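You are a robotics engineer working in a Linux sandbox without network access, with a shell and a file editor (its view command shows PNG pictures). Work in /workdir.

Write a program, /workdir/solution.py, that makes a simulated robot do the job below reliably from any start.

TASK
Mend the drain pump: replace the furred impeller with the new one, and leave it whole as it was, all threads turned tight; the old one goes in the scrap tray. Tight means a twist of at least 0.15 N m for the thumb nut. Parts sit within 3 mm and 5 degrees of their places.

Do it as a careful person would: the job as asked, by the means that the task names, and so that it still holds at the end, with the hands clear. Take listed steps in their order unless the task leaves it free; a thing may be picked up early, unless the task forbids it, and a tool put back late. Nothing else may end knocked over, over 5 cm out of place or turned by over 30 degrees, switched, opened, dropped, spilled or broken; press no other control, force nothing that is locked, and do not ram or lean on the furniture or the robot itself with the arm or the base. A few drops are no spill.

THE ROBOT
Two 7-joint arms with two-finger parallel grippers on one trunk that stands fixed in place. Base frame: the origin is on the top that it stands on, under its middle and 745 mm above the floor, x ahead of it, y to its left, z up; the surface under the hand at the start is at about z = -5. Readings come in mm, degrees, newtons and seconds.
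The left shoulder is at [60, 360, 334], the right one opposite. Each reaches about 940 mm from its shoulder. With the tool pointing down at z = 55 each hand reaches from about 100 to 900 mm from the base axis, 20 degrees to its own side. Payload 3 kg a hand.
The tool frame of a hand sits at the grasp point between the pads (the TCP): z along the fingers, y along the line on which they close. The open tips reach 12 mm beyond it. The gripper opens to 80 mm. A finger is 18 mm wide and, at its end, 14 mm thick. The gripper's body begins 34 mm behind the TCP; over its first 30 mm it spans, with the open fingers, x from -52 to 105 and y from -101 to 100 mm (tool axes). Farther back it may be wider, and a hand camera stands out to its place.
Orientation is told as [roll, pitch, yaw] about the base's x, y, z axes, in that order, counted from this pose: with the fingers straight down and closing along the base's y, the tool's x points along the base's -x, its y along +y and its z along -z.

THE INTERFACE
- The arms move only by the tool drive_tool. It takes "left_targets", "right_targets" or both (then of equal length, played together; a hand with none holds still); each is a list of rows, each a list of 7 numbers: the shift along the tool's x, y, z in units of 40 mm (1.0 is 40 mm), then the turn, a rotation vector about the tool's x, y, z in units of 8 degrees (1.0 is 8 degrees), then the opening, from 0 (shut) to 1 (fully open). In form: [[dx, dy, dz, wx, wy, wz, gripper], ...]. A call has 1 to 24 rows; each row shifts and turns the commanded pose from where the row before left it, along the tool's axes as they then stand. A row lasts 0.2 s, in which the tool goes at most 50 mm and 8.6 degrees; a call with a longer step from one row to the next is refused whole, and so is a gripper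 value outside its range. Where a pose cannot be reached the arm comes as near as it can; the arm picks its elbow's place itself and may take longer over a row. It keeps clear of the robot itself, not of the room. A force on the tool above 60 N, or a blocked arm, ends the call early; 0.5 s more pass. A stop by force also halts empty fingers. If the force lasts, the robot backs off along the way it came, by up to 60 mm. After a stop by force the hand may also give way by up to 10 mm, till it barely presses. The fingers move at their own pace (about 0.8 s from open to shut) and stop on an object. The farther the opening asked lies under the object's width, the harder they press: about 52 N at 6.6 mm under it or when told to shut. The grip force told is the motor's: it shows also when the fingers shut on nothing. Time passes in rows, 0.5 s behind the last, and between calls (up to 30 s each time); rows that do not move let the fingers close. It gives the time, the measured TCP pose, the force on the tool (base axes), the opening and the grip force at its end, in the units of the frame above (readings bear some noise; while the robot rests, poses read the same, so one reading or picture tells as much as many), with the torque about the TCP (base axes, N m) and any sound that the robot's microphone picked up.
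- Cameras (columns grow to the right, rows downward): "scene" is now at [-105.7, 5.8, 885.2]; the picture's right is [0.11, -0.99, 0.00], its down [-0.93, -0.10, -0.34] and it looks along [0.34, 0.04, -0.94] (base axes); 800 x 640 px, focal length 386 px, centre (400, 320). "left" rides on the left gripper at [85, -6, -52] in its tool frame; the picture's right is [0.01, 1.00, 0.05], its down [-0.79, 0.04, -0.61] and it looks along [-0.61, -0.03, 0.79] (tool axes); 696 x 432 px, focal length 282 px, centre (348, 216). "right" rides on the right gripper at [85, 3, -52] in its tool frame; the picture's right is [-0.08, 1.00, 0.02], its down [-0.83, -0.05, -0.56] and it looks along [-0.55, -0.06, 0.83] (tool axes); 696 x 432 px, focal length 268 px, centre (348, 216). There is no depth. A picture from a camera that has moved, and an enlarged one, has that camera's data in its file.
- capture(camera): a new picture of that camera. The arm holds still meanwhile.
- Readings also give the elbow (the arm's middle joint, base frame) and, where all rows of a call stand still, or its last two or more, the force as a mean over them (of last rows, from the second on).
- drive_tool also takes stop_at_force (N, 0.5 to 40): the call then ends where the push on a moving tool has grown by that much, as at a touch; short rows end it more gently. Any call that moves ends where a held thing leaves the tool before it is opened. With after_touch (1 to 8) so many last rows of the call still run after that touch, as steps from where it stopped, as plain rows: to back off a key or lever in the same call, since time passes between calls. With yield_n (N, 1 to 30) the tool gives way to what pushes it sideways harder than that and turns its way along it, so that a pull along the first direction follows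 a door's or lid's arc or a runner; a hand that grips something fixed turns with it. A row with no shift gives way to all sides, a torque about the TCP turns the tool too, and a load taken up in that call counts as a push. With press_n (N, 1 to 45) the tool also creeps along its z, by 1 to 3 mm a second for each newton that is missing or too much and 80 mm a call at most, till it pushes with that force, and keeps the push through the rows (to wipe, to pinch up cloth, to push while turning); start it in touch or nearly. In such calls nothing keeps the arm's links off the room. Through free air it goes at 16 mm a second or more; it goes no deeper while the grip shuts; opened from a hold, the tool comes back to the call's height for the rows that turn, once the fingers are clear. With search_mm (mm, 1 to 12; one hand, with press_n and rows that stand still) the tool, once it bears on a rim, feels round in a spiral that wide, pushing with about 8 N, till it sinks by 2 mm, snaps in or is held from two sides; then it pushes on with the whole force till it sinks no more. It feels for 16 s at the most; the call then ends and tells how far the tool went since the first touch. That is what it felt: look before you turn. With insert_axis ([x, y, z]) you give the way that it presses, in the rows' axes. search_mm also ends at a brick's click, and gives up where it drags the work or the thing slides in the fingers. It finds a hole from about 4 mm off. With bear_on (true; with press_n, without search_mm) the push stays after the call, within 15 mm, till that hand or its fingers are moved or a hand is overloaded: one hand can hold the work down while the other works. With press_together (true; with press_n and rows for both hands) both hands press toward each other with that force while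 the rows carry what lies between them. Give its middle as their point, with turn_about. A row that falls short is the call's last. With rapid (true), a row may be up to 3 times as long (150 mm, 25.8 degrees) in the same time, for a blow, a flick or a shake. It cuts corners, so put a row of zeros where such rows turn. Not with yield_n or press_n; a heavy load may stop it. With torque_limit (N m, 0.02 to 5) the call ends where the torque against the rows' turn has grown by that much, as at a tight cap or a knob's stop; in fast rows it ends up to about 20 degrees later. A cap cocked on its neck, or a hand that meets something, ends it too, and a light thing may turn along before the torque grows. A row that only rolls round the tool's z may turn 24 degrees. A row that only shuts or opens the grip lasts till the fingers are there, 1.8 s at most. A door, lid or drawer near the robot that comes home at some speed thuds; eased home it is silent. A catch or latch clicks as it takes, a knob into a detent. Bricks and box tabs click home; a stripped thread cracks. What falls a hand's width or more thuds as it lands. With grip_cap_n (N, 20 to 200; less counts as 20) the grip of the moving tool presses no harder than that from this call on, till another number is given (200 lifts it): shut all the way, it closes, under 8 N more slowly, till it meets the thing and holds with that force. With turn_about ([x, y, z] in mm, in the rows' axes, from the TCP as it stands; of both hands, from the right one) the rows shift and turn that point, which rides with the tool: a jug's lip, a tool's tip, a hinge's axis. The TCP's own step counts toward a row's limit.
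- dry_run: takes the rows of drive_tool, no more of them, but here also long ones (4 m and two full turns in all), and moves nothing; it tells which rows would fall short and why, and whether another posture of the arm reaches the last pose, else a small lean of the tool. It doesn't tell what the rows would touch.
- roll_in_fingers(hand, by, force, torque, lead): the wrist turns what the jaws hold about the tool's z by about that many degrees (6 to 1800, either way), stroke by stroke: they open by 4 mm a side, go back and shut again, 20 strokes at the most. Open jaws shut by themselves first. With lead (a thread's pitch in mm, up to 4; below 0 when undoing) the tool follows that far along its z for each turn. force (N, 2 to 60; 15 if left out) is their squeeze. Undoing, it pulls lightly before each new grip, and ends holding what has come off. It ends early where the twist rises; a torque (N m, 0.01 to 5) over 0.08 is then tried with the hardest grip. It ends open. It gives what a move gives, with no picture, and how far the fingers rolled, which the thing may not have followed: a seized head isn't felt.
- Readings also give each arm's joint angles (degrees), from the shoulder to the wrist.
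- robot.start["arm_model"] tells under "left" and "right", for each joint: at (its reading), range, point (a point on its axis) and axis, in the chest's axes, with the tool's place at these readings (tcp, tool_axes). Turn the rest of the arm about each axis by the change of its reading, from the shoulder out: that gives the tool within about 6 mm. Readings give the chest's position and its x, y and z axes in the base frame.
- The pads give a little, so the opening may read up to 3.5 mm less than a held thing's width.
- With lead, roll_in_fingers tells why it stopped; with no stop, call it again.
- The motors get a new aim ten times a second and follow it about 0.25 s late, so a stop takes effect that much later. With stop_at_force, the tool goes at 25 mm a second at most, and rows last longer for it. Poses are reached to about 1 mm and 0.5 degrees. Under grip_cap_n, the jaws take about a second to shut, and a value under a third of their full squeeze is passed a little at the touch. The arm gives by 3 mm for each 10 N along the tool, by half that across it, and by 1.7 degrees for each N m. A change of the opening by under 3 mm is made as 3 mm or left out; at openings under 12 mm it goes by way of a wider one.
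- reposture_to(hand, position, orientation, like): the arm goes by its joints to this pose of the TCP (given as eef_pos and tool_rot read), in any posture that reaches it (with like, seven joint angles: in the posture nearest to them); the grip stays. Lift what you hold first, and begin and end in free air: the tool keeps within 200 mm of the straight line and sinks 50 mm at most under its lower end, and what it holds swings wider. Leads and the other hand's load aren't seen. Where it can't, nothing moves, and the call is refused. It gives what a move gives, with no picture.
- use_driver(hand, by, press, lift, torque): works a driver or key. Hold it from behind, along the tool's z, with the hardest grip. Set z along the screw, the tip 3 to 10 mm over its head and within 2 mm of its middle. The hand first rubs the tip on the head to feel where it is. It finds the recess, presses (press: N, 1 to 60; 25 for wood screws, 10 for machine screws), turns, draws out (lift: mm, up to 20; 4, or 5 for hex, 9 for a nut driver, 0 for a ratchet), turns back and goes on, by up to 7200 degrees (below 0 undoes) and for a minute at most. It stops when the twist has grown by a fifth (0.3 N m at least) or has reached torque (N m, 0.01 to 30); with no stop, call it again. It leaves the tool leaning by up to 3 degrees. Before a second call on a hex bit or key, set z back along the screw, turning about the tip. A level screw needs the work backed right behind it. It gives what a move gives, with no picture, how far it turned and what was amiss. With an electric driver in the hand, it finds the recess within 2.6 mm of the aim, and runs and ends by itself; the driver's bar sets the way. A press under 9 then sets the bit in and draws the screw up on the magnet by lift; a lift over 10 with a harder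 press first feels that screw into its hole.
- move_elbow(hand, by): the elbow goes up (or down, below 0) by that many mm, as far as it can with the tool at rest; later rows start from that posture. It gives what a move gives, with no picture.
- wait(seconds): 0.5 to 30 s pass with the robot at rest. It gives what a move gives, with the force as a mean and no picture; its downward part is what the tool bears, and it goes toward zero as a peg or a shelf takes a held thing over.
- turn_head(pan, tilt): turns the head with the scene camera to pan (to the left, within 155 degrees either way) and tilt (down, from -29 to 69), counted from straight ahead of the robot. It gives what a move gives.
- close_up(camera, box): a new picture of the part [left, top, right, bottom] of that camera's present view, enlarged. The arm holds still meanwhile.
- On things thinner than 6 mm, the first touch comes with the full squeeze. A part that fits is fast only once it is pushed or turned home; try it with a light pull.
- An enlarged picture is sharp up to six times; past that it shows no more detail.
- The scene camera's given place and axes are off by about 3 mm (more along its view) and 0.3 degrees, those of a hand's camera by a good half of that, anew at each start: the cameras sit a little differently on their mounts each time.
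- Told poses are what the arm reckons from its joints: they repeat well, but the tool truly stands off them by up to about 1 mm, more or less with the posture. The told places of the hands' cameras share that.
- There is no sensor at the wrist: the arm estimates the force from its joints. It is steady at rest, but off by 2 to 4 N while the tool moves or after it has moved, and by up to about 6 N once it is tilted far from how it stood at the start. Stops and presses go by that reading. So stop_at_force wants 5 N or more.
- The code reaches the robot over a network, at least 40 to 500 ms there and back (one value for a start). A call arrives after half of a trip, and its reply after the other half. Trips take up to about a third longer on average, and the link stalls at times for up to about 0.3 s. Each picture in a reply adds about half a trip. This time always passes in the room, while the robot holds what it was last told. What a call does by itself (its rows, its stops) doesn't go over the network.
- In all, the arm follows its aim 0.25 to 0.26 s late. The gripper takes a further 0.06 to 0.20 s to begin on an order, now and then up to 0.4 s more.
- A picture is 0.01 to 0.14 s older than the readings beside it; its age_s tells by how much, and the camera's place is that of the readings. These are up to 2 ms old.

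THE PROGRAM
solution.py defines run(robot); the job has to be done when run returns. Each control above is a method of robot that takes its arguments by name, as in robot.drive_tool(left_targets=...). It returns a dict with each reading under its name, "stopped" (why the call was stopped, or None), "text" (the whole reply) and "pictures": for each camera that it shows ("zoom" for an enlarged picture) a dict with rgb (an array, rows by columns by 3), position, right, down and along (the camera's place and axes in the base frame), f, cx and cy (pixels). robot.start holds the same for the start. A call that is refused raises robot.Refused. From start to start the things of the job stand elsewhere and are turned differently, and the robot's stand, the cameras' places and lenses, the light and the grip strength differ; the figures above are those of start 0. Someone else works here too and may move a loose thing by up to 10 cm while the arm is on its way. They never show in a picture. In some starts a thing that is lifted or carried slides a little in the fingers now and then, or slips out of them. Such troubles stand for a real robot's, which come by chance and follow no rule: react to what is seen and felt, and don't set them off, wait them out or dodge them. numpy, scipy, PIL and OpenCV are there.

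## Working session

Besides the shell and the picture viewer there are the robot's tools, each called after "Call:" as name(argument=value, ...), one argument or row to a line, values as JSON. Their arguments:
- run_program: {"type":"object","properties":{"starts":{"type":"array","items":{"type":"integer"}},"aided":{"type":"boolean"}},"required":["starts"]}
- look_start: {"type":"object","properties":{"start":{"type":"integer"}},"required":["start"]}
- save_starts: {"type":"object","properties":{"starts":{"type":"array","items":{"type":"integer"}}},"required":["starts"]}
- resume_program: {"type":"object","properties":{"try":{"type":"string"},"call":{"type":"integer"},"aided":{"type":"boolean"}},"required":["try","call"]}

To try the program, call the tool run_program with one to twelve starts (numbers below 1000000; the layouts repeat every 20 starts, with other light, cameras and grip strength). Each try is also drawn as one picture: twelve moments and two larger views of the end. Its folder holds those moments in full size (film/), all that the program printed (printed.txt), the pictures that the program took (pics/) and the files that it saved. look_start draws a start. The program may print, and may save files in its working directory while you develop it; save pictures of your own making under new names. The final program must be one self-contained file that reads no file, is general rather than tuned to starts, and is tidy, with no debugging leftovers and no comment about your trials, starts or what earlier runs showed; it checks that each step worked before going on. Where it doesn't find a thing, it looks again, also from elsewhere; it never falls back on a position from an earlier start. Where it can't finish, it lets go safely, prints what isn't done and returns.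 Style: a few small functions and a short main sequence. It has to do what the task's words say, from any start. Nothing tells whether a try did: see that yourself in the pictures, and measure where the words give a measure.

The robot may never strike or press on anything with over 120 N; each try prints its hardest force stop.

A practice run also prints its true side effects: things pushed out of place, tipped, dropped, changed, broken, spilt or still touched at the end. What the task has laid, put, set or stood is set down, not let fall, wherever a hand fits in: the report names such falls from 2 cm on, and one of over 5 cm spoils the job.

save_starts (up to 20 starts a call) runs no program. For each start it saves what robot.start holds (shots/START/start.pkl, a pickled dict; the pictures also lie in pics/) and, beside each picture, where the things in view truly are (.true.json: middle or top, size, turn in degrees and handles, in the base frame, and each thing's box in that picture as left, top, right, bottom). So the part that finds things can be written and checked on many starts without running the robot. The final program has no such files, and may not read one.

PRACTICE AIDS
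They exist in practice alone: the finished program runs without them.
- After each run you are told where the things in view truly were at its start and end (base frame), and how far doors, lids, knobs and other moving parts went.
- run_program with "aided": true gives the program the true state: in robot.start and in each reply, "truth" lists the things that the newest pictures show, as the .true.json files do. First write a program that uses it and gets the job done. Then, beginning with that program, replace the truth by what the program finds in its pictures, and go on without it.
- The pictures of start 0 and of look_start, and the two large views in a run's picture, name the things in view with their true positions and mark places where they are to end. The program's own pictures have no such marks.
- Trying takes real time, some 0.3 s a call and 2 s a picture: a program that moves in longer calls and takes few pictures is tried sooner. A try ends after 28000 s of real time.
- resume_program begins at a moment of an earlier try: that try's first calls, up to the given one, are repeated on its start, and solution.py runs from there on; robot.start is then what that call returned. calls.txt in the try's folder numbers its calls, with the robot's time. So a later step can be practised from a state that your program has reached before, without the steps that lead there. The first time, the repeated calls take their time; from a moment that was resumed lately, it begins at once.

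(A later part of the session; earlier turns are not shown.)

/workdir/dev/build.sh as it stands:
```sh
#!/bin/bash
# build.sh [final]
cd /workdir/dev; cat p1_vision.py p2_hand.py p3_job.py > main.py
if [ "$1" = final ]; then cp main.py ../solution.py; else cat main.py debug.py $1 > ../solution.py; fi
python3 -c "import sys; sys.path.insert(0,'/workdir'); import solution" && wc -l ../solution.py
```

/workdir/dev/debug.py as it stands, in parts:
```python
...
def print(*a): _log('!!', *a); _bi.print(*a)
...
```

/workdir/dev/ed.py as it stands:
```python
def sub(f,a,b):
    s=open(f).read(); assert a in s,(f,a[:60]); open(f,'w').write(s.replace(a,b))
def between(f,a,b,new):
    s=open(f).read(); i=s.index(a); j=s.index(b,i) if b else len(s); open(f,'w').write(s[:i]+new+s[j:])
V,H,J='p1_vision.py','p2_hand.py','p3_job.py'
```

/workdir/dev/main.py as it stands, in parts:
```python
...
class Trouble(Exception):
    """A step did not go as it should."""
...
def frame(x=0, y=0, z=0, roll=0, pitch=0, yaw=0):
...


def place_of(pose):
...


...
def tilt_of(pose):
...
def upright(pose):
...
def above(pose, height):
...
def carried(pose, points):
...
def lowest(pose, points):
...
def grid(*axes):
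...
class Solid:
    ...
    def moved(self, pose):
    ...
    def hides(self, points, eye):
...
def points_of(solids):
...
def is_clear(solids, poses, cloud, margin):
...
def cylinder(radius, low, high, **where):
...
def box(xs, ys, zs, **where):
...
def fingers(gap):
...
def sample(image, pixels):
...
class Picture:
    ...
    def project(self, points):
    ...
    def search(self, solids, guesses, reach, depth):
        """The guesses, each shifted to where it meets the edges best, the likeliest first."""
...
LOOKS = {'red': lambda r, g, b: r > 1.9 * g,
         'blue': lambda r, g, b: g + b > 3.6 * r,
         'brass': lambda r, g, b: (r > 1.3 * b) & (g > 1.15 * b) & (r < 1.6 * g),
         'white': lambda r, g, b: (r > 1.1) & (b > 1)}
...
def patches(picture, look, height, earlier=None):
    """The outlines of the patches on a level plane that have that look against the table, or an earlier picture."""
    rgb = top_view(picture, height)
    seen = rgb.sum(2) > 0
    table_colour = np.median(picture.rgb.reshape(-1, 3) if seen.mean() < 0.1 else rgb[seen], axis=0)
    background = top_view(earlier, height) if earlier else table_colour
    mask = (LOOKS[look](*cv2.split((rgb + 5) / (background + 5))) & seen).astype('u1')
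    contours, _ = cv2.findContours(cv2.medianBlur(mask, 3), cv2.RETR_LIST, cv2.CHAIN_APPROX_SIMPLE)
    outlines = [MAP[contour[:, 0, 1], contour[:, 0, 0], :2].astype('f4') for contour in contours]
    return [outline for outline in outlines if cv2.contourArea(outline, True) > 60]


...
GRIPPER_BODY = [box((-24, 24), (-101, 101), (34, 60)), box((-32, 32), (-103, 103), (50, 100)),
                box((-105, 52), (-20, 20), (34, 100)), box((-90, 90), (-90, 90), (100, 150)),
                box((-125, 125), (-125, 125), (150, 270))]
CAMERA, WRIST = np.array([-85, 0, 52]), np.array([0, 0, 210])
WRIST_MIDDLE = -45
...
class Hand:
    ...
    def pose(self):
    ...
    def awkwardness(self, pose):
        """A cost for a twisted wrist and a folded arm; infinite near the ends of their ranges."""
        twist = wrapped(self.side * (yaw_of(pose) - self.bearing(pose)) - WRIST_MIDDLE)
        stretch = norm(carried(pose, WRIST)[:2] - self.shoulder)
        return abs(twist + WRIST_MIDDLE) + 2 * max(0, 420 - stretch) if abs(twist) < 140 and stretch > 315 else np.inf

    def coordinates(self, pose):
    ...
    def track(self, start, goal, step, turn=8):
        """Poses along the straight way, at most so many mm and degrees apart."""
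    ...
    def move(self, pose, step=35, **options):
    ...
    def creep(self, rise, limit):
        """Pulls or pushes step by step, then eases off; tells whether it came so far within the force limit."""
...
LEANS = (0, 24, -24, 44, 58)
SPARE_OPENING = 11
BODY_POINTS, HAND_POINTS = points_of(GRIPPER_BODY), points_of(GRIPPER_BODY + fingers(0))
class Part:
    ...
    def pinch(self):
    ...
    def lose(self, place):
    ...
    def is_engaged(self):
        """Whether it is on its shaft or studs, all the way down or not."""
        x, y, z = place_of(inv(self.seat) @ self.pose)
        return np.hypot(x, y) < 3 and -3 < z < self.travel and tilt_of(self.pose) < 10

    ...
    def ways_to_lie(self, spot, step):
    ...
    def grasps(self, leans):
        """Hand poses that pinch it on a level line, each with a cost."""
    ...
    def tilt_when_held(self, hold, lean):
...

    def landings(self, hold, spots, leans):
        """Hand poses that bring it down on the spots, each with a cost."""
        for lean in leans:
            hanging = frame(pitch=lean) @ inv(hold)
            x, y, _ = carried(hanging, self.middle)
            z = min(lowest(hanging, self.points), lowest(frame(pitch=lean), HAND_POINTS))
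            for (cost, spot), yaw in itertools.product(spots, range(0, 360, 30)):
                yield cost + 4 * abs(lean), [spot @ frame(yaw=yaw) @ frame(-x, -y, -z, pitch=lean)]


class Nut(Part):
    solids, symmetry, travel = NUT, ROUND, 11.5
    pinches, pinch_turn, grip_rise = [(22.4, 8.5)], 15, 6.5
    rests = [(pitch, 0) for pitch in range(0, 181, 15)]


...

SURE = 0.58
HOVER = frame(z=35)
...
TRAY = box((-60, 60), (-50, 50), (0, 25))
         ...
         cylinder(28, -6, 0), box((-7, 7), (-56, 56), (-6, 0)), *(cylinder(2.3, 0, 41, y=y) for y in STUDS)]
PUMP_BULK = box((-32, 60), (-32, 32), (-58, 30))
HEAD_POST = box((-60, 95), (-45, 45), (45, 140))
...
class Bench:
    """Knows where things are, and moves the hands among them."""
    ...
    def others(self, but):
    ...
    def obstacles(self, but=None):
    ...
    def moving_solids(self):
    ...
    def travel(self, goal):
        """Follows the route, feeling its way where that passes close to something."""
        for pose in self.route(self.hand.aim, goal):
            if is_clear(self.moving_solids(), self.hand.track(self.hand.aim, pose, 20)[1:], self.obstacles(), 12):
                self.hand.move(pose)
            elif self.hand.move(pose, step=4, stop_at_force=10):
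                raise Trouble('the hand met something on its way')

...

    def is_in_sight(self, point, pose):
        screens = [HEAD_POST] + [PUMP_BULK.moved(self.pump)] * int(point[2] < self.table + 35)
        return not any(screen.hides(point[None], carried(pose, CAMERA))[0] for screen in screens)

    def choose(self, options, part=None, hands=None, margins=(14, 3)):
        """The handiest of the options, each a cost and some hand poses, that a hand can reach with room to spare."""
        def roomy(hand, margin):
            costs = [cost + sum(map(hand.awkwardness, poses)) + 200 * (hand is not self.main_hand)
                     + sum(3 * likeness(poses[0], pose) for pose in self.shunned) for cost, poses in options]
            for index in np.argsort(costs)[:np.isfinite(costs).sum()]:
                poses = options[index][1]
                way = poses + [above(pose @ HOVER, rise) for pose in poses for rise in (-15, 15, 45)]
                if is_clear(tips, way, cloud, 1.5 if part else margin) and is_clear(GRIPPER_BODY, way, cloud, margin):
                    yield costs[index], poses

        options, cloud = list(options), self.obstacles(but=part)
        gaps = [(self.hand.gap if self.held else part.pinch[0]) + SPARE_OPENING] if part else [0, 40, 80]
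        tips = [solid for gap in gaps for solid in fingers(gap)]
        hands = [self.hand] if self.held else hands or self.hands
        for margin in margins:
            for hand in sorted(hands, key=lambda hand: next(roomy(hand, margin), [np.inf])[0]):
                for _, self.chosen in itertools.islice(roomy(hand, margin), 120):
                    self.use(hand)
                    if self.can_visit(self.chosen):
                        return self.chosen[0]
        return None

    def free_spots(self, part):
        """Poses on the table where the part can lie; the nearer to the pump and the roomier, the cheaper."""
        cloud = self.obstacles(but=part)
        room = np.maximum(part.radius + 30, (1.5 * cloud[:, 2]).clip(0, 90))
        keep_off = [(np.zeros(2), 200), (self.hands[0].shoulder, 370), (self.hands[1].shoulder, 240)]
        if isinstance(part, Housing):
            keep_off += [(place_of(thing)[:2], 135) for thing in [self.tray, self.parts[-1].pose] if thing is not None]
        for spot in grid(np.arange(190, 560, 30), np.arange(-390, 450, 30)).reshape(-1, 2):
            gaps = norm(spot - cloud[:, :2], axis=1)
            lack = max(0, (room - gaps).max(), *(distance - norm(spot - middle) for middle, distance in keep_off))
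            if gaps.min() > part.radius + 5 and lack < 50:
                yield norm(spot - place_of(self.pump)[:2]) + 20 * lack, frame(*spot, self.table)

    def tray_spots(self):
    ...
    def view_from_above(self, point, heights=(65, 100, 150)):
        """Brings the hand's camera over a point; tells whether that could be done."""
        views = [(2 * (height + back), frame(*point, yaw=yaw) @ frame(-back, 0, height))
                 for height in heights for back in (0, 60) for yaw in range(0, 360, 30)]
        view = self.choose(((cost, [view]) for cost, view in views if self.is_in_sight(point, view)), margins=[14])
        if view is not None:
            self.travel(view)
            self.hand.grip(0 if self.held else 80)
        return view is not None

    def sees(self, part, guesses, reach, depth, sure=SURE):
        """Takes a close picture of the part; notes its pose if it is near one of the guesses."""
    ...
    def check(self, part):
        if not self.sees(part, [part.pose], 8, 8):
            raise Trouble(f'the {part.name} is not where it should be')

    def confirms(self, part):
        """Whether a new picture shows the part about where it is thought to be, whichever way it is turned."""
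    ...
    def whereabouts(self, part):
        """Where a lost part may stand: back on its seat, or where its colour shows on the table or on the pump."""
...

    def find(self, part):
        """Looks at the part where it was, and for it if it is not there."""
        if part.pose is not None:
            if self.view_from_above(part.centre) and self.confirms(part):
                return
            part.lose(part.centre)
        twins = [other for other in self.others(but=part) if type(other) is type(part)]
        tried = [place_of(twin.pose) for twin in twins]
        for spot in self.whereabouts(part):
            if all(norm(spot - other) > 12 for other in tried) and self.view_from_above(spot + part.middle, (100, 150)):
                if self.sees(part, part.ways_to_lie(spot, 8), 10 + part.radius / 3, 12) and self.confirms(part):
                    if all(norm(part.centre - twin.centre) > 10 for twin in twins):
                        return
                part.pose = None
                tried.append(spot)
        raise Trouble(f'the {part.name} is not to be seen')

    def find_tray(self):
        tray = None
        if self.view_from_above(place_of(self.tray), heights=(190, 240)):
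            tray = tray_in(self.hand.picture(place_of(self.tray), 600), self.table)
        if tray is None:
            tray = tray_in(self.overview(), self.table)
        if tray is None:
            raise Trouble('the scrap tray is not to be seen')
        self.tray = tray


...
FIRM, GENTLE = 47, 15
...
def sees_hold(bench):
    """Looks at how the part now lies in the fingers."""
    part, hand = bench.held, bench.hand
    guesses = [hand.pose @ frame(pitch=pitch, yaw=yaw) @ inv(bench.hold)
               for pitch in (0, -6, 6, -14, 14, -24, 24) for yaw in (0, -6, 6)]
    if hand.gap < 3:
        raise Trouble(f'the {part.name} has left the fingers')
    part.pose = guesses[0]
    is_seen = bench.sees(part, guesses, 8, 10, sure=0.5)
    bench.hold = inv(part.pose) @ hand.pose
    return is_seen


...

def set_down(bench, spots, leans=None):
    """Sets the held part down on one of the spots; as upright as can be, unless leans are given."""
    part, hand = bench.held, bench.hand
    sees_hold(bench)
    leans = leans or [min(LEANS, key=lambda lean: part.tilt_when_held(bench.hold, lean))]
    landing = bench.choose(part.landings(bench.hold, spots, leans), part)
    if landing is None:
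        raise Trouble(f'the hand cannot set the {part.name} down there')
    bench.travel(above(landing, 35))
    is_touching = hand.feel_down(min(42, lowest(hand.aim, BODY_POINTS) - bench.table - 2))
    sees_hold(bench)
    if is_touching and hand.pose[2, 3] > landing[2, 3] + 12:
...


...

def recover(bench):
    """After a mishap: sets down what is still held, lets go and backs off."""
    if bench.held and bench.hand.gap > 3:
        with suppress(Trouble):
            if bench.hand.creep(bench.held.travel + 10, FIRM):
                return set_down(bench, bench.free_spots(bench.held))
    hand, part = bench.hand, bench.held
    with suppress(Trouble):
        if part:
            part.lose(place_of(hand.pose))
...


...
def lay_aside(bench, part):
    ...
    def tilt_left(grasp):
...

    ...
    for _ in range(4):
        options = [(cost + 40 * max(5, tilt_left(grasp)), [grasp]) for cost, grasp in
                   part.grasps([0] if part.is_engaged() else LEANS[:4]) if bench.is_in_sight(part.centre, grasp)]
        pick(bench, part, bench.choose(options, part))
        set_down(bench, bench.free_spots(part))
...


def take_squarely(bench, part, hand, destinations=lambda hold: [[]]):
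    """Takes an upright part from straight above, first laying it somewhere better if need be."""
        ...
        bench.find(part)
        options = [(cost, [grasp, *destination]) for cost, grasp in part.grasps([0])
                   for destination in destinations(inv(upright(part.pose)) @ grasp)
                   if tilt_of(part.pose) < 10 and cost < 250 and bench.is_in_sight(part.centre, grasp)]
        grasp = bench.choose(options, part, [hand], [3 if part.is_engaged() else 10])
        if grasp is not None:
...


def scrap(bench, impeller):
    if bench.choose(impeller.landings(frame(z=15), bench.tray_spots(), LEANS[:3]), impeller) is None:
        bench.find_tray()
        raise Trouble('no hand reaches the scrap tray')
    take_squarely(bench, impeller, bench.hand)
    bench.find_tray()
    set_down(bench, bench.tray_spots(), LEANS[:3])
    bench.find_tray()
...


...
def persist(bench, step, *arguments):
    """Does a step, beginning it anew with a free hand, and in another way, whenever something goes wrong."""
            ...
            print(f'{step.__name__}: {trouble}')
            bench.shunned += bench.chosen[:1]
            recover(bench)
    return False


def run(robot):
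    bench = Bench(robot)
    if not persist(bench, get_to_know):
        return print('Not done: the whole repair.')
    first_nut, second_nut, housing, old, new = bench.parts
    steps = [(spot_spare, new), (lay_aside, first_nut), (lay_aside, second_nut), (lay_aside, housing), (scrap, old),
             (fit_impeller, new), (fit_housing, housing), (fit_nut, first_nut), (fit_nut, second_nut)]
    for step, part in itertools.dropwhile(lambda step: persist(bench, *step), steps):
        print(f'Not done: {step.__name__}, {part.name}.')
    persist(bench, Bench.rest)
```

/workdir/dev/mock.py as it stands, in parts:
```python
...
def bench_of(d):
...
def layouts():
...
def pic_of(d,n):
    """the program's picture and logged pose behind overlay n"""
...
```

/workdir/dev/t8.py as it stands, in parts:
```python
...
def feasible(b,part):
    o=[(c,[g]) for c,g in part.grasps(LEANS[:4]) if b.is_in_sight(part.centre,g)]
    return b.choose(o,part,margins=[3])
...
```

```bash
cd /workdir/dev; python3 mont.py /workdir/tmp/a.jpg 3 460 ../runs/030_start29/m047.jpg ../runs/030_start29/m048.jpg ../runs/030_start22/m036.jpg ../runs/030_start31/m038.jpg ../runs/030_start28/m030.jpg ../runs/030_start23/m038.jpg; cat > t12.py <<'E'
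from mock import *
for d in sorted(glob.glob('/workdir/runs/02[89]*')):
    L=open(d+'/log.txt').read().split('\n'); res=[]
    for name in ('furred ','new imp','thumb n'):
        out=[int(m[1]) for l in L if (m:=re.search(r' m(\d+) '+name+r' (\d\.\d\d) ',l)) and float(m[2])>.58]
        sh=[]
        for n in out[:1]+out[-2:]:
            P,p=pic_of(d,n); c=place_of(p)+[0,0,8]
            pts=c+grid(np.linspace(-8,8,7),np.linspace(-8,8,7),0).reshape(-1,3)
            ins=sample(P.rgb,P.project(pts[None]))[0]
            sh.append(round(float(LOOKS['blue' if name=='new imp' else 'brass'](*(ins+5).T).mean()),2))
        res.append(sh)
    print(d[-2:],res)
E
python3 t12.py
```

```text
t0 [[0.96, 0.96, 0.98], [0.98, 0.86, 0.84], [0.94, 0.9, 0.98]]
10 [[0.98, 0.86, 0.88], [0.96, 0.96, 1.0], [0.94, 0.92, 0.96]]
11 [[0.92, 0.86, 0.67], [0.98, 0.96, 1.0], [0.98, 0.94, 0.94]]
14 [[1.0, 1.0, 1.0], [0.98, 0.96, 1.0], [0.92, 0.94, 0.92]]
15 [[0.98, 0.67, 0.67], [0.86, 0.92, 0.9], [0.88, 0.98, 0.96]]
t2 [[0.98, 1.0, 1.0], [0.98, 1.0, 1.0], [0.98, 0.9, 0.96]]
t3 [[0.98, 0.98, 0.69], [1.0, 0.96, 0.98], [0.94, 0.98, 0.92]]
t5 [[0.98, 0.88, 0.73], [1.0, 0.98, 1.0], [0.86, 0.94, 0.98]]
t6 [[0.65, 0.67, 0.61], [0.96, 0.98, 0.94], [0.92, 0.94, 0.96]]
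t7 [[1.0, 1.0, 1.0], [1.0, 0.98, 1.0], [0.96, 0.98, 0.98]]
t8 [[1.0, 0.98, 0.9], [0.94, 0.96, 0.92], [0.94, 0.98, 0.94]]
t9 [[1.0, 0.96, 1.0], [0.84, 0.88, 0.92], [1.0, 0.98, 0.98]]
13 [[0.96, 0.94, 0.84], [1.0, 0.92, 0.98], [0.98, 0.96, 0.96]]
16 [[0.96, 1.0, 1.0], [0.96, 1.0, 0.96], [0.94, 1.0, 0.92]]
17 [[0.94, 0.92, 0.73], [0.96, 0.94, 0.96], [0.98, 0.94, 0.94]]
18 [[0.88, 0.78, 0.71], [1.0, 0.92, 0.94], [0.98, 0.94, 0.96]]
19 [[1.0, 0.92, 0.86], [0.98, 0.96, 0.96], [0.96, 0.96, 0.98]]
20 [[0.96, 0.98, 0.96], [0.98, 0.98, 1.0], [0.88, 0.98, 0.94]]
21 [[0.98, 1.0, 0.92], [0.98, 0.96, 0.98], [0.96, 0.94, 0.96]]
22 [[1.0, 1.0, 1.0], [0.98, 0.94, 0.94], [0.98, 1.0, 1.0]]
23 [[], [], [0.94, 0.96, 0.94]]
24 [[0.9, 0.92, 0.73], [1.0, 0.94, 1.0], [0.96, 0.94, 0.96]]
25 [[0.98, 0.96, 0.67], [1.0, 1.0, 1.0], [0.98, 0.94, 0.94]]
27 [[0.98, 1.0, 1.0], [0.94, 0.92, 0.9], [0.94, 0.92, 0.94]]
```

View /workdir/tmp/a.jpg

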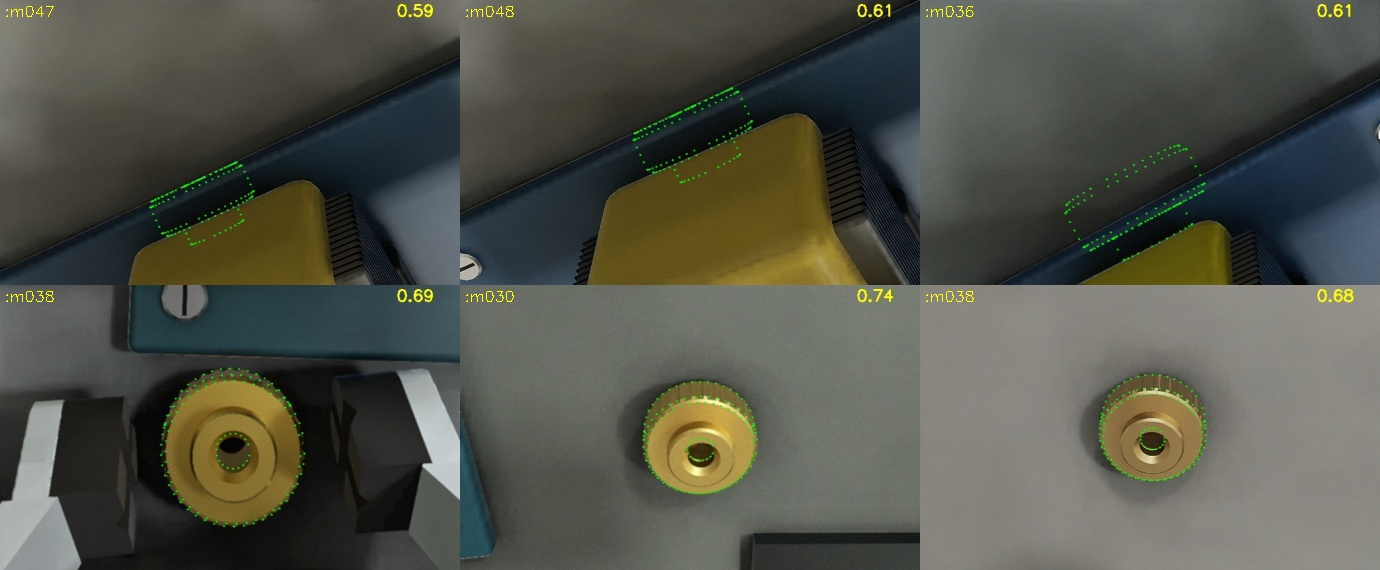

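```bash
cd /workdir/dev; cat > /tmp/e.py <<'E'
from ed import *
sub(V,'''    mask = (LOOKS[look](*cv2.split((rgb + 5) / (background + 5))) & seen).astype('u1')
''','''    mask = (LOOKS[look](*cv2.split((rgb + 5) / (background + 5))) | ~seen).astype('u1')
    mask[:2] = mask[-2:] = mask[:, :2] = mask[:, -2:] = 1
''')
sub(V,'''"""The outlines of the patches on a level plane that have that look against the table, or an earlier picture."""''',
'''"""The outlines of whole patches on a level plane that have that look against the table, or an earlier picture."""''')
sub(H,'''        return abs(twist + WRIST_MIDDLE) + 2 * max(0, 420 - stretch) if abs(twist) < 140 and stretch > 315 else np.inf
''','''        if abs(twist) > 140 or stretch < 315:
            return np.inf
        return abs(twist + WRIST_MIDDLE) + 2 * max(0, 420 - stretch) + 3 * max(0, stretch - 680)
''')
sub(H,'a twisted wrist and a folded arm;','a twisted wrist and a folded or stretched arm;')
sub(J,'rests = [(pitch, 0) for pitch in range(0, 181, 15)]','rests = [(pitch, 0) for pitch in np.linspace(0, 180, 9)]')
sub(J,'PUMP_BULK = box((-32, 60), (-32, 32), (-58, 30))','PUMP_BULK = [box((-32, 60), (-32, 32), (-58, 0)), cylinder(28, 0, 40), box((-12, 12), (-60, 60), (-6, 42))]')
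sub(J,'''            if is_clear(self.moving_solids(), self.hand.track(self.hand.aim, pose, 20)[1:], self.obstacles(), 12):
                self.hand.move(pose)
''','''            solids, track = self.moving_solids(), self.hand.track(self.hand.aim, pose, 20)[1:]
            if is_clear(solids, track, self.obstacles(), 12) and lowest(pose, points_of(solids)) > self.table + 12:
                self.hand.move(pose, step=15)
''')
between(J,'    def is_in_sight(','    def choose(','''    def blindness(self, point, pose):
        """A cost for how much about a point is hidden from the camera of a hand in that pose."""
        screens = [HEAD_POST] + [solid.moved(self.pump) for solid in PUMP_BULK if point[2] < self.table + 35]
        around = point + grid((-10, 0, 10), (-10, 0, 10), 0).reshape(-1, 3)
        return 1500 * np.any([screen.hides(around, carried(pose, CAMERA)) for screen in screens], 0).mean()

''')
sub(J,"yield norm(spot - place_of(self.pump)[:2]) + 20 * lack","yield norm(spot - place_of(part.seat)[:2]) + 10 * lack")
sub(J,"the nearer to the pump and the roomier","the nearer to its seat and the roomier")
sub(J,"((cost, [view]) for cost, view in views if self.is_in_sight(point, view)), margins=[14])","((cost + self.blindness(point, view), [view]) for cost, view in views), margins=[14])")
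sub(J,'''        if not self.sees(part, [part.pose], 8, 8):
''','''        if not self.sees(part, [part.pose], 8, 8, LIKELY) and not self.blindness(part.centre, self.hand.pose):
''')
sub(J,'SURE = 0.58','LIKELY, SURE = 0.5, 0.58')
sub(J,'sure=0.5)','LIKELY)')
between(J,'    def find(self, part):','    def find_tray(','''    def is_credible(self, part):
        """Whether what was taken for the part has its colour, lies above the table and is not its twin."""
        points = (3 * carried(part.pose, part.points) + part.centre) / 4
        picture = self.hand.picture(part.centre, 5 * part.radius)
        is_coloured = LOOKS[part.look](*cv2.split(sample(picture.rgb, picture.project(points[None])) + 5))
        is_apart = all(norm(part.centre - other.centre) > 10 for other in self.others(part) if other.look == part.look)
        return is_apart and is_coloured.mean() > 0.45 and points[:, 2].min() > self.table - 6

    def find(self, part):
        """Looks at the part where it was, and for it if it is not there."""
        if part.pose is not None:
            if self.view_from_above(part.centre) and self.confirms(part):
                return
            part.lose(part.centre)
        tried = [place_of(other.pose) for other in self.others(part) if other.look == part.look]
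        for spot in self.whereabouts(part):
            if all(norm(spot - other) > 12 for other in tried) and self.view_from_above(spot + part.middle, (100, 150)):
                if self.sees(part, part.ways_to_lie(spot, 8), 10 + part.radius / 3, 12):
                    if self.confirms(part) and self.is_credible(part):
                        return
                part.pose = None
                tried.append(spot)
        raise Trouble(f'the {part.name} is not to be seen')

''')
between(J,'def set_down(','    bench.travel(above(landing, 35))','''def choose_landing(bench, part, hold, spots):
    """The hand pose that sets the part down on one of the spots as upright as can be."""
    for lean in sorted(LEANS, key=lambda lean: max(part.tilt_when_held(hold, lean), 0.55 * abs(lean))):
        landing = bench.choose(part.landings(hold, spots, lean), part)
        if landing is not None:
            return landing
    raise Trouble(f'the {part.name} cannot be set down there')


def set_down(bench, spots):
    part, hand = bench.held, bench.hand
    sees_hold(bench)
    landing = choose_landing(bench, part, bench.hold, list(spots))
''')
between(J,'    def landings(','\n\nclass Nut(','''    def landings(self, hold, spots, lean):
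        """Hand poses that bring it down on the spots, each with a cost."""
        hanging = frame(pitch=lean) @ inv(hold)
        x, y, _ = carried(hanging, self.middle)
        z = min(lowest(hanging, self.points), lowest(frame(pitch=lean), HAND_POINTS))
        hand_poses = [frame(yaw=yaw) @ frame(-x, -y, -z, pitch=lean) for yaw in range(0, 360, 30)]
        return [(cost, [spot @ pose]) for cost, spot in spots for pose in hand_poses]
''')
between(J,'def recover(','    hand, part = bench.hand, bench.held','''def recover(bench):
    """After a mishap: sets down what is still held, lets go and backs off."""
    for _ in range(3):
        bench.shunned += bench.chosen[:1]
        with suppress(Trouble):
            if not bench.held or bench.hand.gap < 3 or not bench.hand.creep(bench.held.travel + 10, FIRM):
                break
            return set_down(bench, bench.free_spots(bench.held))
''')
sub(J,'''            bench.shunned += bench.chosen[:1]
            recover(bench)''','''            recover(bench)''')
sub(J,'''        options = [(cost + 40 * max(5, tilt_left(grasp)), [grasp]) for cost, grasp in
                   part.grasps([0] if part.is_engaged() else LEANS[:4]) if bench.is_in_sight(part.centre, grasp)]
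''','''        options = [(cost + 40 * max(5, tilt_left(grasp)) + bench.blindness(part.centre, grasp), [grasp])
                   for cost, grasp in part.grasps([0] if part.is_engaged() else LEANS[:4])]
''')
sub(J,'''        options = [(cost, [grasp, *destination]) for cost, grasp in part.grasps([0])
                   for destination in destinations(inv(upright(part.pose)) @ grasp)
                   if tilt_of(part.pose) < 10 and cost < 250 and bench.is_in_sight(part.centre, grasp)]
''','''        options = [(cost + bench.blindness(part.centre, grasp), [grasp, *destination])
                   for cost, grasp in part.grasps([0]) if tilt_of(part.pose) < 10 and cost < 250
                   for destination in destinations(inv(upright(part.pose)) @ grasp)]
''')
between(J,'def scrap(','    bench.find_tray()\n    if TRAY','''def scrap(bench, impeller):
    """Takes the impeller to the tray, with a hand that reaches it."""
    choose_landing(bench, impeller, frame(z=15), bench.tray_spots())
    take_squarely(bench, impeller, bench.hand)
    bench.find_tray()
    set_down(bench, bench.tray_spots())
''')
between(J,'def run(robot):','','''def run(robot):
    bench = Bench(robot)
    if not persist(bench, get_to_know):
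        print('Not done: the whole repair.')
        return
    first_nut, second_nut, housing, old, new = bench.parts
    steps = [(spot_spare, new), (lay_aside, first_nut), (lay_aside, second_nut), (lay_aside, housing), (scrap, old),
             (fit_impeller, new), (fit_housing, housing), (fit_nut, first_nut), (fit_nut, second_nut)]
    can_go_on = True
    for step, part in steps:
        if not (can_go_on and persist(bench, step, part)):
            print(f'Not done: {step.__name__}, {part.name}.')
            can_go_on = can_go_on and part is old and not old.is_engaged()
    persist(bench, Bench.rest)
''')
sub(J,'''        x, y, z = place_of(inv(self.seat) @ self.pose)
        return np.hypot''','''        if self.pose is None:
            return False
        x, y, z = place_of(inv(self.seat) @ self.pose)
        return np.hypot''')
sub('t8.py',"o=[(c,[g]) for c,g in part.grasps(LEANS[:4]) if b.is_in_sight(part.centre,g)]","o=[(c,[g]) for c,g in part.grasps(LEANS[:4])]")
E
PYTHONPATH=. python3 /tmp/e.py; ./build.sh; time python3 t8.py
```

```text
1175 ../solution.py
0 spare err 5 spots 103 [7, 14] [('nut', -5, -59)]
1 spare err 10 spots 127 [14, 8] [('nut', 89, -17), ('nut', 139, -47), ('nut', 132, 28), ('nut', 145, 2)]
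2 spare err 4 spots 109 [9, 0] [('nut', 30, -47), ('nut', 80, 0), ('nut', 101, 47)]
3 spare err 5 spots 104 [10, 11] [('nut', 70, 46), ('nut', -58, -1), ('nut', -18, -89), ('nut', 85, 60)]
4 spare err 4 spots 112 [13, 8] [('nut', 75, -55), ('nut', 68, -95), ('nut', -47, -17), ('nut', 77, -70), ('nut', 117, 17)]
5 spare err 6 spots 129 [8, 5] [('nut', 57, -88)]
6 spare err 2 spots 110 [10, 13] [('nut', 6, -58), ('nut', -24, -56)]
7 spare err 8 spots 108 [9, 14] []
8 spare err 4 spots 110 [9, 9] [('nut', 33, 46), ('nut', -58, -6), ('nut', 11, -41), ('nut', 73, -46), ('nut', 95, 42), ('nut', -49, -24)]
9 spare err 6 spots 91 [10, 13] [('nut', 34, -83), ('nut', 78, -72), ('nut', 17, -58), ('nut', 28, -52)]
10 spare err 3 spots 101 [9, 10] [('nut', 111, -41), ('nut', 13, -52), ('nut', 83, 68), ('nut', -3, 82), ('nut', 30, -46)]
11 spare err 8 spots 108 [8, 12] [('nut', -48, -41), ('nut', 39, 42), ('nut', 76, -19), ('nut', 80, -1), ('nut', 10, 84)]
12 spare err 1 spots 100 [11, 14] []
13 spare err 5 spots 101 [7, 13] []
14 spare err 12 spots 108 [10, 10] [('nut', 32, -41), ('nut', -7, 48)]
15 spare err 15 spots 88 [8, 7] [('nut', 86, 90), ('nut', 84, 104), ('nut', 28, -47), ('nut', 73, -64)]
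16 spare err 5 spots 94 [10, 9] [('nut', 17, -82), ('nut', 117, 0), ('nut', 123, -5)]
17 spare err 6 spots 69 [9, 11] [('nut', 93, 36), ('nut', 38, -46), ('nut', -54, 7), ('nut', 93, 17)]
18 spare err 1 spots 83 [12, 10] [('nut', -37, 49), ('nut', 6, -40), ('nut', 87, 59), ('nut', 125, 82)]
19 spare err 5 spots 70 [9, 13] [('nut', -4, 44), ('nut', 81, -22), ('nut', -1, 59), ('nut', -41, -22), ('nut', 13, 88), ('nut', -52, -15)]
real	1m31.540s
user	1m33.510s
sys	0m0.949s
```

```bash
cd /workdir/dev; cat > t13.py <<'E'
from mock import *
import collections
rng=np.random.default_rng(0)
def ok(b,part,gs,gap=None):
    cloud=b.obstacles(part); tips=fingers(part.pinch[0]+SPARE_OPENING if gap is None else gap)
    for g in gs:
        if min(h.awkwardness(g) for h in b.hands)==np.inf: continue
        way=[g]+[above(g@HOVER,r) for r in (-15,15,45)] if not AX else [g@frame(z=z) for z in (0,20,40,70)]
        if is_clear(tips,way,cloud,1.5) and is_clear(GRIPPER_BODY,way,cloud,3): return True
    return False
C=collections.Counter()
for s,d in layouts().items():
    b=bench_of(d); nut=b.parts[0]
    for i in range(14):
        a=rng.uniform(0,6.3); nut.pose=frame(*place_of(b.pump)[:2]+rng.uniform(40,150)*np.array([np.cos(a),np.sin(a)]),b.table); q=place_of(inv(b.pump)@nut.pose)
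        if -40<q[0]<70 and abs(q[1])<40 or place_of(inv(b.leaflet)@nut.pose)[0]>-12: continue
        if -70<q[0]<55 and abs(q[1])<70: nut.pose=above(nut.pose,5.4)
        if norm(b.obstacles(nut)-nut.centre,axis=1).min()<12: continue
        G=lambda leans,xs=(0,):[frame(*upright(g)[:3,0]*x)@g for c,g in nut.grasps(leans) for x in xs]
        L=(0,12,-12,24,-24,34,44,58); AX=False
        if ok(b,nut,G(LEANS[:4])): k='base'
        elif ok(b,nut,G(L)): k='leans'
        else:
            AX=True
            if ok(b,nut,G(L)): k='axial'
            elif ok(b,nut,G(L,(-6,6))): k='offs'
            else:
                D=[frame(*nut.centre+[0,0,19],yaw=y)@frame(x,roll=r,pitch=p) for y in range(0,360,15) for r in (0,-15,15) for p in (0,24,44,58,-24) for x in (-10,10)]
                k='drag' if ok(b,nut,[g for g in D if lowest(g,HAND_POINTS)>b.table+3],0) else 'none'
        C[k]+=1
        if k!='base': print(s,q[:2].round(),k,flush=True)
print(C)
E
nohup python3 t13.py > /tmp/t13.txt 2>&1 &
cd /workdir/dev; ./build.sh x_drop.py
```

```text
1197 ../solution.py
```

Call:
run_program(
  starts=[22,23,26,28,29,30,31,32,33,34,35,36],
  aided=true,
)

```text
start 22: the program ran to its end; ended at 553 s after 200 calls; force stops 0; side effects: none; picture: runs/031_start22/film.png
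truly, at the start (base frame, mm): new impeller middle [424.0, -51.0, 3.0], turned -148.0 degrees; pump housing middle [323.0, 47.0, 80.0], turned -87.0 degrees; thumb nut middle [334.0, 96.0, 92.0], turned -148.0 degrees; thumb nut middle [339.0, 1.0, 91.0], turned -87.0 degrees; scrap tray top [389.0, -142.0, -3.0], turned -41.0 degrees; leaflet middle [581.0, -50.0, 127.0], turned -86.0 degrees; scrap tray middle [389.0, -142.0, 5.0], turned -41.0 degrees
truly, at the end (base frame, mm): new impeller middle [424.0, -51.0, 3.0], turned -148.0 degrees; pump housing middle [323.0, 48.0, 80.0], turned -87.0 degrees; thumb nut middle [334.0, 96.0, 92.0], turned -148.0 degrees; thumb nut middle [269.0, 0.0, -1.0], turned 128.0 degrees; scrap tray top [389.0, -142.0, -3.0], turned -41.0 degrees
lay_aside: practice drop
lay_aside: out of reach
lay_aside: the fingers met something by the thumb nut
lay_aside: the fingers met something by the thumb nut
lay_aside: the fingers met something by the thumb nut
lay_aside: out of reach
Not done: lay_aside, thumb nut.
Not done: lay_aside, thumb nut.
Not done: lay_aside, housing.
Not done: scrap, furred impeller.
Not done: fit_impeller, new impeller.
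Not done: fit_housing, housing.
Not done: fit_nut, thumb nut.
Not done: fit_nut, thumb nut.

start 23: the program ran to its end; ended at 464 s after 152 calls; force stops 0; side effects: none; picture: runs/031_start23/film.png
truly, at the start (base frame, mm): new impeller middle [241.0, -131.0, 0.0], turned -58.0 degrees; pump housing middle [236.0, 42.0, 79.0], turned -92.0 degrees; thumb nut middle [251.0, 90.0, 91.0], turned -73.0 degrees; thumb nut middle [248.0, -7.0, 91.0], turned -118.0 degrees; scrap tray top [114.0, -139.0, -6.0], turned 143.0 degrees; leaflet middle [523.0, 51.0, 117.0], turned -88.0 degrees
truly, at the end (base frame, mm): new impeller middle [241.0, -131.0, 0.0], turned -58.0 degrees; pump housing middle [236.0, 42.0, 79.0], turned -92.0 degrees; thumb nut middle [251.0, 90.0, 91.0], turned -73.0 degrees; thumb nut middle [277.0, -7.0, 2.0], turned -110.0 degrees; scrap tray top [114.0, -139.0, -6.0], turned 143.0 degrees
lay_aside: practice drop
lay_aside: no hand has room to grip the thumb nut
lay_aside: no hand has room to grip the thumb nut
lay_aside: no hand has room to grip the thumb nut
lay_aside: no hand has room to grip the thumb nut
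lay_aside: no hand has room to grip the thumb nut
Not done: lay_aside, thumb nut.
Not done: lay_aside, thumb nut.
Not done: lay_aside, housing.
Not done: scrap, furred impeller.
Not done: fit_impeller, new impeller.
Not done: fit_housing, housing.
Not done: fit_nut, thumb nut.
Not done: fit_nut, thumb nut.

start 26: the program ran to its end; ended at 1687 s after 789 calls; force stops 0; side effects: none; picture: runs/031_start26/film.png
truly, at the start (base frame, mm): new impeller middle [149.0, 95.0, 1.0], turned -98.0 degrees; pump housing middle [250.0, 133.0, 77.0], turned -86.0 degrees; thumb nut middle [260.0, 180.0, 88.0], turned 8.0 degrees; thumb nut middle [267.0, 88.0, 89.0], turned 104.0 degrees; scrap tray top [262.0, -154.0, -5.0], turned -22.0 degrees; leaflet middle [582.0, 80.0, 131.0], turned -88.0 degrees
truly, at the end (base frame, mm): new impeller middle [149.0, 95.0, 1.0], turned -98.0 degrees; pump housing middle [436.0, 201.0, 11.0], turned -48.0 degrees; thumb nut middle [406.0, -222.0, -3.0], turned 49.0 degrees; thumb nut middle [417.0, -52.0, -3.0], turned -3.0 degrees; furred impeller middle [263.0, 134.0, 65.0], turned -86.0 degrees; scrap tray top [262.0, -154.0, -5.0], turned -22.0 degrees
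lay_aside: stopped in row 9 (right hand): the held thing left the tool
lay_aside: practice drop
lay_aside: stopped in row 6 (right hand): the held thing left the tool
lay_aside: it found no way there; nothing moved
lay_aside: practice drop
lay_aside: no hand has room to grip the housing
lay_aside: the housing is not to be seen
lay_aside: the housing is not to be seen
lay_aside: the housing is not to be seen
lay_aside: no hand has room to grip the housing
Not done: lay_aside, housing.
Not done: scrap, furred impeller.
Not done: fit_impeller, new impeller.
Not done: fit_housing, housing.
Not done: fit_nut, thumb nut.
Not done: fit_nut, thumb nut.

start 28: the program ran to its end; ended at 1261 s after 382 calls; force stops 0; side effects: none; picture: runs/031_start28/film.png
truly, at the start (base frame, mm): new impeller middle [136.0, 121.0, 6.0], turned 162.0 degrees; pump housing middle [260.0, 198.0, 83.0], turned -83.0 degrees; thumb nut middle [267.0, 246.0, 94.0], turned 3.0 degrees; thumb nut middle [278.0, 153.0, 93.0], turned -83.0 degrees; scrap tray top [300.0, 11.0, 0.0], turned -74.0 degrees; leaflet middle [513.0, 337.0, 133.0], turned -87.0 degrees; scrap tray middle [300.0, 11.0, 9.0], turned -74.0 degrees
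truly, at the end (base frame, mm): new impeller middle [136.0, 121.0, 6.0], turned 162.0 degrees; pump housing middle [260.0, 198.0, 83.0], turned -83.0 degrees; thumb nut middle [267.0, 246.0, 94.0], turned 3.0 degrees; thumb nut middle [308.0, -64.0, 7.0], turned 75.0 degrees; scrap tray top [300.0, 11.0, 0.0], turned -74.0 degrees; leaflet middle [513.0, 337.0, 133.0], turned -87.0 degrees
lay_aside: practice drop
lay_aside: stopped in row 14 (right hand): the held thing left the tool
lay_aside: stopped in row 9 (right hand): the held thing left the tool
lay_aside: the thumb nut is not to be seen
lay_aside: the thumb nut is not to be seen
lay_aside: the thumb nut is not to be seen
Not done: lay_aside, thumb nut.
Not done: lay_aside, thumb nut.
Not done: lay_aside, housing.
Not done: scrap, furred impeller.
Not done: fit_impeller, new impeller.
Not done: fit_housing, housing.
Not done: fit_nut, thumb nut.
Not done: fit_nut, thumb nut.

start 29: the program ran to its end; ended at 408 s after 130 calls; force stops 0; side effects: none; picture: runs/031_start29/film.png
truly, at the start (base frame, mm): new impeller middle [322.0, -60.0, 3.0], turned -173.0 degrees; pump housing middle [297.0, 117.0, 83.0], turned -91.0 degrees; thumb nut middle [311.0, 166.0, 95.0], turned -159.0 degrees; thumb nut middle [310.0, 68.0, 94.0], turned -91.0 degrees; scrap tray top [349.0, -200.0, -3.0], turned -94.0 degrees; leaflet middle [581.0, 49.0, 133.0], turned -107.0 degrees; scrap tray middle [349.0, -200.0, 6.0], turned -94.0 degrees
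truly, at the end (base frame, mm): new impeller middle [322.0, -60.0, 3.0], turned -173.0 degrees; pump housing middle [297.0, 117.0, 83.0], turned -91.0 degrees; thumb nut middle [311.0, 166.0, 95.0], turned -159.0 degrees; thumb nut middle [428.0, -65.0, -1.0], turned -86.0 degrees; scrap tray top [349.0, -200.0, -3.0], turned -94.0 degrees
lay_aside: practice drop
lay_aside: no hand has room to grip the thumb nut
lay_aside: no hand has room to grip the thumb nut
lay_aside: no hand has room to grip the thumb nut
lay_aside: no hand has room to grip the thumb nut
lay_aside: no hand has room to grip the thumb nut
Not done: lay_aside, thumb nut.
Not done: lay_aside, thumb nut.
Not done: lay_aside, housing.
Not done: scrap, furred impeller.
Not done: fit_impeller, new impeller.
Not done: fit_housing, housing.
Not done: fit_nut, thumb nut.
Not done: fit_nut, thumb nut.

start 30: the program ran to its end; ended at 1146 s after 438 calls; force stops 0; side effects: dp worn was dropped, not set down; picture: runs/031_start30/film.png
truly, at the start (base frame, mm): new impeller middle [379.0, -89.0, 7.0], turned 17.0 degrees; pump housing middle [304.0, 64.0, 84.0], turned -84.0 degrees; thumb nut middle [313.0, 113.0, 95.0], turned 120.0 degrees; thumb nut middle [322.0, 18.0, 96.0], turned -142.0 degrees; scrap tray top [259.0, -141.0, 1.0], turned -53.0 degrees; leaflet middle [569.0, 73.0, 137.0], turned -81.0 degrees; scrap tray middle [259.0, -141.0, 9.0], turned -53.0 degrees
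truly, at the end (base frame, mm): new impeller middle [452.0, -112.0, 7.0], turned 18.0 degrees; pump housing middle [317.0, 228.0, 21.0], turned 30.0 degrees; thumb nut middle [219.0, 179.0, 3.0], turned -149.0 degrees; thumb nut middle [430.0, -149.0, 3.0], turned -105.0 degrees; furred impeller middle [54.0, 58.0, 7.0], turned -18.0 degrees; scrap tray top [259.0, -141.0, 1.0], turned -53.0 degrees; scrap tray middle [259.0, -141.0, 9.0], turned -53.0 degrees; leaflet middle [569.0, 73.0, 137.0], turned -81.0 degrees
lay_aside: practice drop
lay_aside: no hand has room to grip the thumb nut
lay_aside: the hand met something on its way
lay_aside: practice drop
lay_aside: stopped in row 13 (right hand): the arm was blocked (arm near the robot's body)
lay_aside: practice drop
scrap: practice drop
CRASH .pinches[0 if tilt_of(self.pose) < 120 else -1]
                             ~~~~~~~^^^^^^^^^^^
  File "solution.py", line 38, in tilt_of
    return np.degrees(np.arccos(np.clip(pose[2, 2], -1, 1)))
                                        ~~~~^^^^^^
TypeError: 'NoneType' object is not subscriptable

start 31: the program ran to its end; ended at 398 s after 122 calls; force stops 0; side effects: none; picture: runs/031_start31/film.png
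truly, at the start (base frame, mm): new impeller middle [275.0, -162.0, 4.0], turned -96.0 degrees; pump housing middle [240.0, 6.0, 84.0], turned -97.0 degrees; thumb nut middle [259.0, 53.0, 95.0], turned -97.0 degrees; thumb nut middle [248.0, -44.0, 96.0], turned 71.0 degrees; scrap tray top [136.0, -217.0, -2.0], turned -97.0 degrees; leaflet middle [518.0, -45.0, 118.0], turned -107.0 degrees
truly, at the end (base frame, mm): 
lay_aside: practice drop
lay_aside: no hand has room to grip the thumb nut
lay_aside: no hand has room to grip the thumb nut
lay_aside: no hand has room to grip the thumb nut
lay_aside: no hand has room to grip the thumb nut
lay_aside: no hand has room to grip the thumb nut
Not done: lay_aside, thumb nut.
Not done: lay_aside, thumb nut.
Not done: lay_aside, housing.
Not done: scrap, furred impeller.
Not done: fit_impeller, new impeller.
Not done: fit_housing, housing.
Not done: fit_nut, thumb nut.
Not done: fit_nut, thumb nut.

start 32: the program ran to its end; ended at 437 s after 169 calls; force stops 0; side effects: none; picture: runs/031_start32/film.png
truly, at the start (base frame, mm): new impeller middle [87.0, 167.0, 8.0], turned -123.0 degrees; pump housing middle [299.0, 188.0, 86.0], turned -90.0 degrees; thumb nut middle [313.0, 235.0, 96.0], turned -90.0 degrees; thumb nut middle [312.0, 141.0, 96.0], turned -90.0 degrees; scrap tray top [301.0, -52.0, 2.0], turned 177.0 degrees; leaflet middle [609.0, 85.0, 128.0], turned -83.0 degrees; scrap tray middle [301.0, -52.0, 11.0], turned 177.0 degrees
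truly, at the end (base frame, mm): new impeller middle [87.0, 167.0, 8.0], turned -123.0 degrees; pump housing middle [299.0, 188.0, 86.0], turned -90.0 degrees; thumb nut middle [313.0, 235.0, 96.0], turned -90.0 degrees; thumb nut middle [348.0, 13.0, 9.0], turned -5.0 degrees; scrap tray top [301.0, -59.0, 2.0], turned 178.0 degrees
lay_aside: practice drop
lay_aside: the thumb nut is not where it should be
lay_aside: the thumb nut is not where it should be
lay_aside: the thumb nut is not where it should be
lay_aside: the thumb nut is not where it should be
lay_aside: the thumb nut is not where it should be
Not done: lay_aside, thumb nut.
Not done: lay_aside, thumb nut.
Not done: lay_aside, housing.
Not done: scrap, furred impeller.
Not done: fit_impeller, new impeller.
Not done: fit_housing, housing.
Not done: fit_nut, thumb nut.
Not done: fit_nut, thumb nut.

start 33: the program ran to its end; ended at 2497 s after 1048 calls; force stops 0; side effects: none; picture: runs/031_start33/film.png
truly, at the start (base frame, mm): new impeller middle [156.0, -171.0, 3.0], turned -130.0 degrees; pump housing middle [177.0, 26.0, 85.0], turned -84.0 degrees; thumb nut middle [186.0, 77.0, 97.0], turned -169.0 degrees; thumb nut middle [196.0, -21.0, 96.0], turned -84.0 degrees; scrap tray top [293.0, -180.0, -3.0], turned -103.0 degrees; leaflet middle [510.0, 58.0, 123.0], turned -90.0 degrees; scrap tray middle [293.0, -180.0, 6.0], turned -103.0 degrees
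truly, at the end (base frame, mm): new impeller middle [156.0, -171.0, 3.0], turned -130.0 degrees; pump housing middle [177.0, 26.0, 85.0], turned -84.0 degrees; thumb nut middle [186.0, 77.0, 97.0], turned -169.0 degrees; thumb nut middle [349.0, 103.0, -1.0], turned -135.0 degrees; scrap tray top [293.0, -180.0, -3.0], turned -103.0 degrees
lay_aside: practice drop
lay_aside: the thumb nut does not stand upright
lay_aside: the thumb nut does not stand upright
lay_aside: the thumb nut does not stand upright
lay_aside: the thumb nut does not stand upright
lay_aside: the thumb nut does not stand upright
Not done: lay_aside, thumb nut.
Not done: lay_aside, thumb nut.
Not done: lay_aside, housing.
Not done: scrap, furred impeller.
Not done: fit_impeller, new impeller.
Not done: fit_housing, housing.
Not done: fit_nut, thumb nut.
Not done: fit_nut, thumb nut.

start 34: the program ran to its end; ended at 2321 s after 557 calls; force stops 0; side effects: none; picture: runs/031_start34/film.png
truly, at the start (base frame, mm): new impeller middle [316.0, -285.0, 4.0], turned 68.0 degrees; pump housing middle [292.0, 46.0, 82.0], turned -89.0 degrees; thumb nut middle [305.0, 93.0, 93.0], turned 166.0 degrees; thumb nut middle [306.0, -1.0, 93.0], turned 24.0 degrees; scrap tray top [437.0, -247.0, -2.0], turned -78.0 degrees; leaflet middle [622.0, 63.0, 128.0], turned -94.0 degrees; scrap tray middle [437.0, -247.0, 7.0], turned -78.0 degrees
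truly, at the end (base frame, mm): new impeller middle [316.0, -285.0, 4.0], turned 68.0 degrees; pump housing middle [292.0, 46.0, 82.0], turned -89.0 degrees; thumb nut middle [305.0, 93.0, 93.0], turned 166.0 degrees; thumb nut middle [502.0, -143.0, 5.0], turned -29.0 degrees; scrap tray top [437.0, -247.0, -2.0], turned -78.0 degrees
lay_aside: practice drop
lay_aside: the thumb nut is not to be seen
lay_aside: the thumb nut is not to be seen
lay_aside: the thumb nut is not to be seen
lay_aside: the thumb nut is not to be seen
lay_aside: the thumb nut is not to be seen
Not done: lay_aside, thumb nut.
Not done: lay_aside, thumb nut.
Not done: lay_aside, housing.
Not done: scrap, furred impeller.
Not done: fit_impeller, new impeller.
Not done: fit_housing, housing.
Not done: fit_nut, thumb nut.
Not done: fit_nut, thumb nut.

start 35: the program ran to its end; ended at 1055 s after 392 calls; force stops 0; side effects: dp worn was dropped, not set down; picture: runs/031_start35/film.png
truly, at the start (base frame, mm): new impeller middle [310.0, -80.0, 0.0], turned -132.0 degrees; pump housing middle [278.0, 91.0, 81.0], turned -96.0 degrees; thumb nut middle [297.0, 139.0, 93.0], turned 33.0 degrees; thumb nut middle [287.0, 41.0, 92.0], turned -96.0 degrees; scrap tray top [198.0, -96.0, -6.0], turned -163.0 degrees; leaflet middle [537.0, 36.0, 114.0], turned -86.0 degrees
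truly, at the end (base frame, mm): new impeller middle [312.0, -86.0, 0.0], turned -132.0 degrees; pump housing middle [537.0, -356.0, 16.0], turned -105.0 degrees; thumb nut middle [371.0, -90.0, -4.0], turned 88.0 degrees; furred impeller middle [104.0, 114.0, 0.0], turned -145.0 degrees; scrap tray top [198.0, -96.0, -6.0], turned -163.0 degrees; scrap tray middle [198.0, -96.0, 3.0], turned -163.0 degrees; leaflet middle [538.0, 36.0, 114.0], turned -86.0 degrees
lay_aside: practice drop
lay_aside: the thumb nut is not where it should be
lay_aside: practice drop
lay_aside: practice drop
lay_aside: no hand has room to grip the housing
scrap: practice drop
CRASH .pinches[0 if tilt_of(self.pose) < 120 else -1]
                             ~~~~~~~^^^^^^^^^^^
  File "solution.py", line 38, in tilt_of
    return np.degrees(np.arccos(np.clip(pose[2, 2], -1, 1)))
                                        ~~~~^^^^^^
TypeError: 'NoneType' object is not subscriptable

start 36: the program ran to its end; ended at 385 s after 125 calls; force stops 0; side effects: none; picture: runs/031_start36/film.png
truly, at the start (base frame, mm): new impeller middle [208.0, -44.0, 2.0], turned 92.0 degrees; pump housing middle [276.0, 81.0, 79.0], turned -93.0 degrees; thumb nut middle [293.0, 128.0, 90.0], turned 1.0 degrees; thumb nut middle [287.0, 33.0, 90.0], turned 18.0 degrees; scrap tray top [320.0, -155.0, -4.0], turned 128.0 degrees; leaflet middle [578.0, 53.0, 133.0], turned -91.0 degrees
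truly, at the end (base frame, mm): new impeller middle [208.0, -44.0, 2.0], turned 92.0 degrees; pump housing middle [276.0, 81.0, 79.0], turned -93.0 degrees; thumb nut middle [293.0, 128.0, 90.0], turned 1.0 degrees; thumb nut middle [316.0, -4.0, -2.0], turned 173.0 degrees; scrap tray top [320.0, -155.0, -4.0], turned 128.0 degrees
lay_aside: practice drop
lay_aside: no hand has room to grip the thumb nut
lay_aside: no hand has room to grip the thumb nut
lay_aside: no hand has room to grip the thumb nut
lay_aside: no hand has room to grip the thumb nut
lay_aside: no hand has room to grip the thumb nut
Not done: lay_aside, thumb nut.
Not done: lay_aside, thumb nut.
Not done: lay_aside, housing.
Not done: scrap, furred impeller.
Not done: fit_impeller, new impeller.
Not done: fit_housing, housing.
Not done: fit_nut, thumb nut.
Not done: fit_nut, thumb nut.
```

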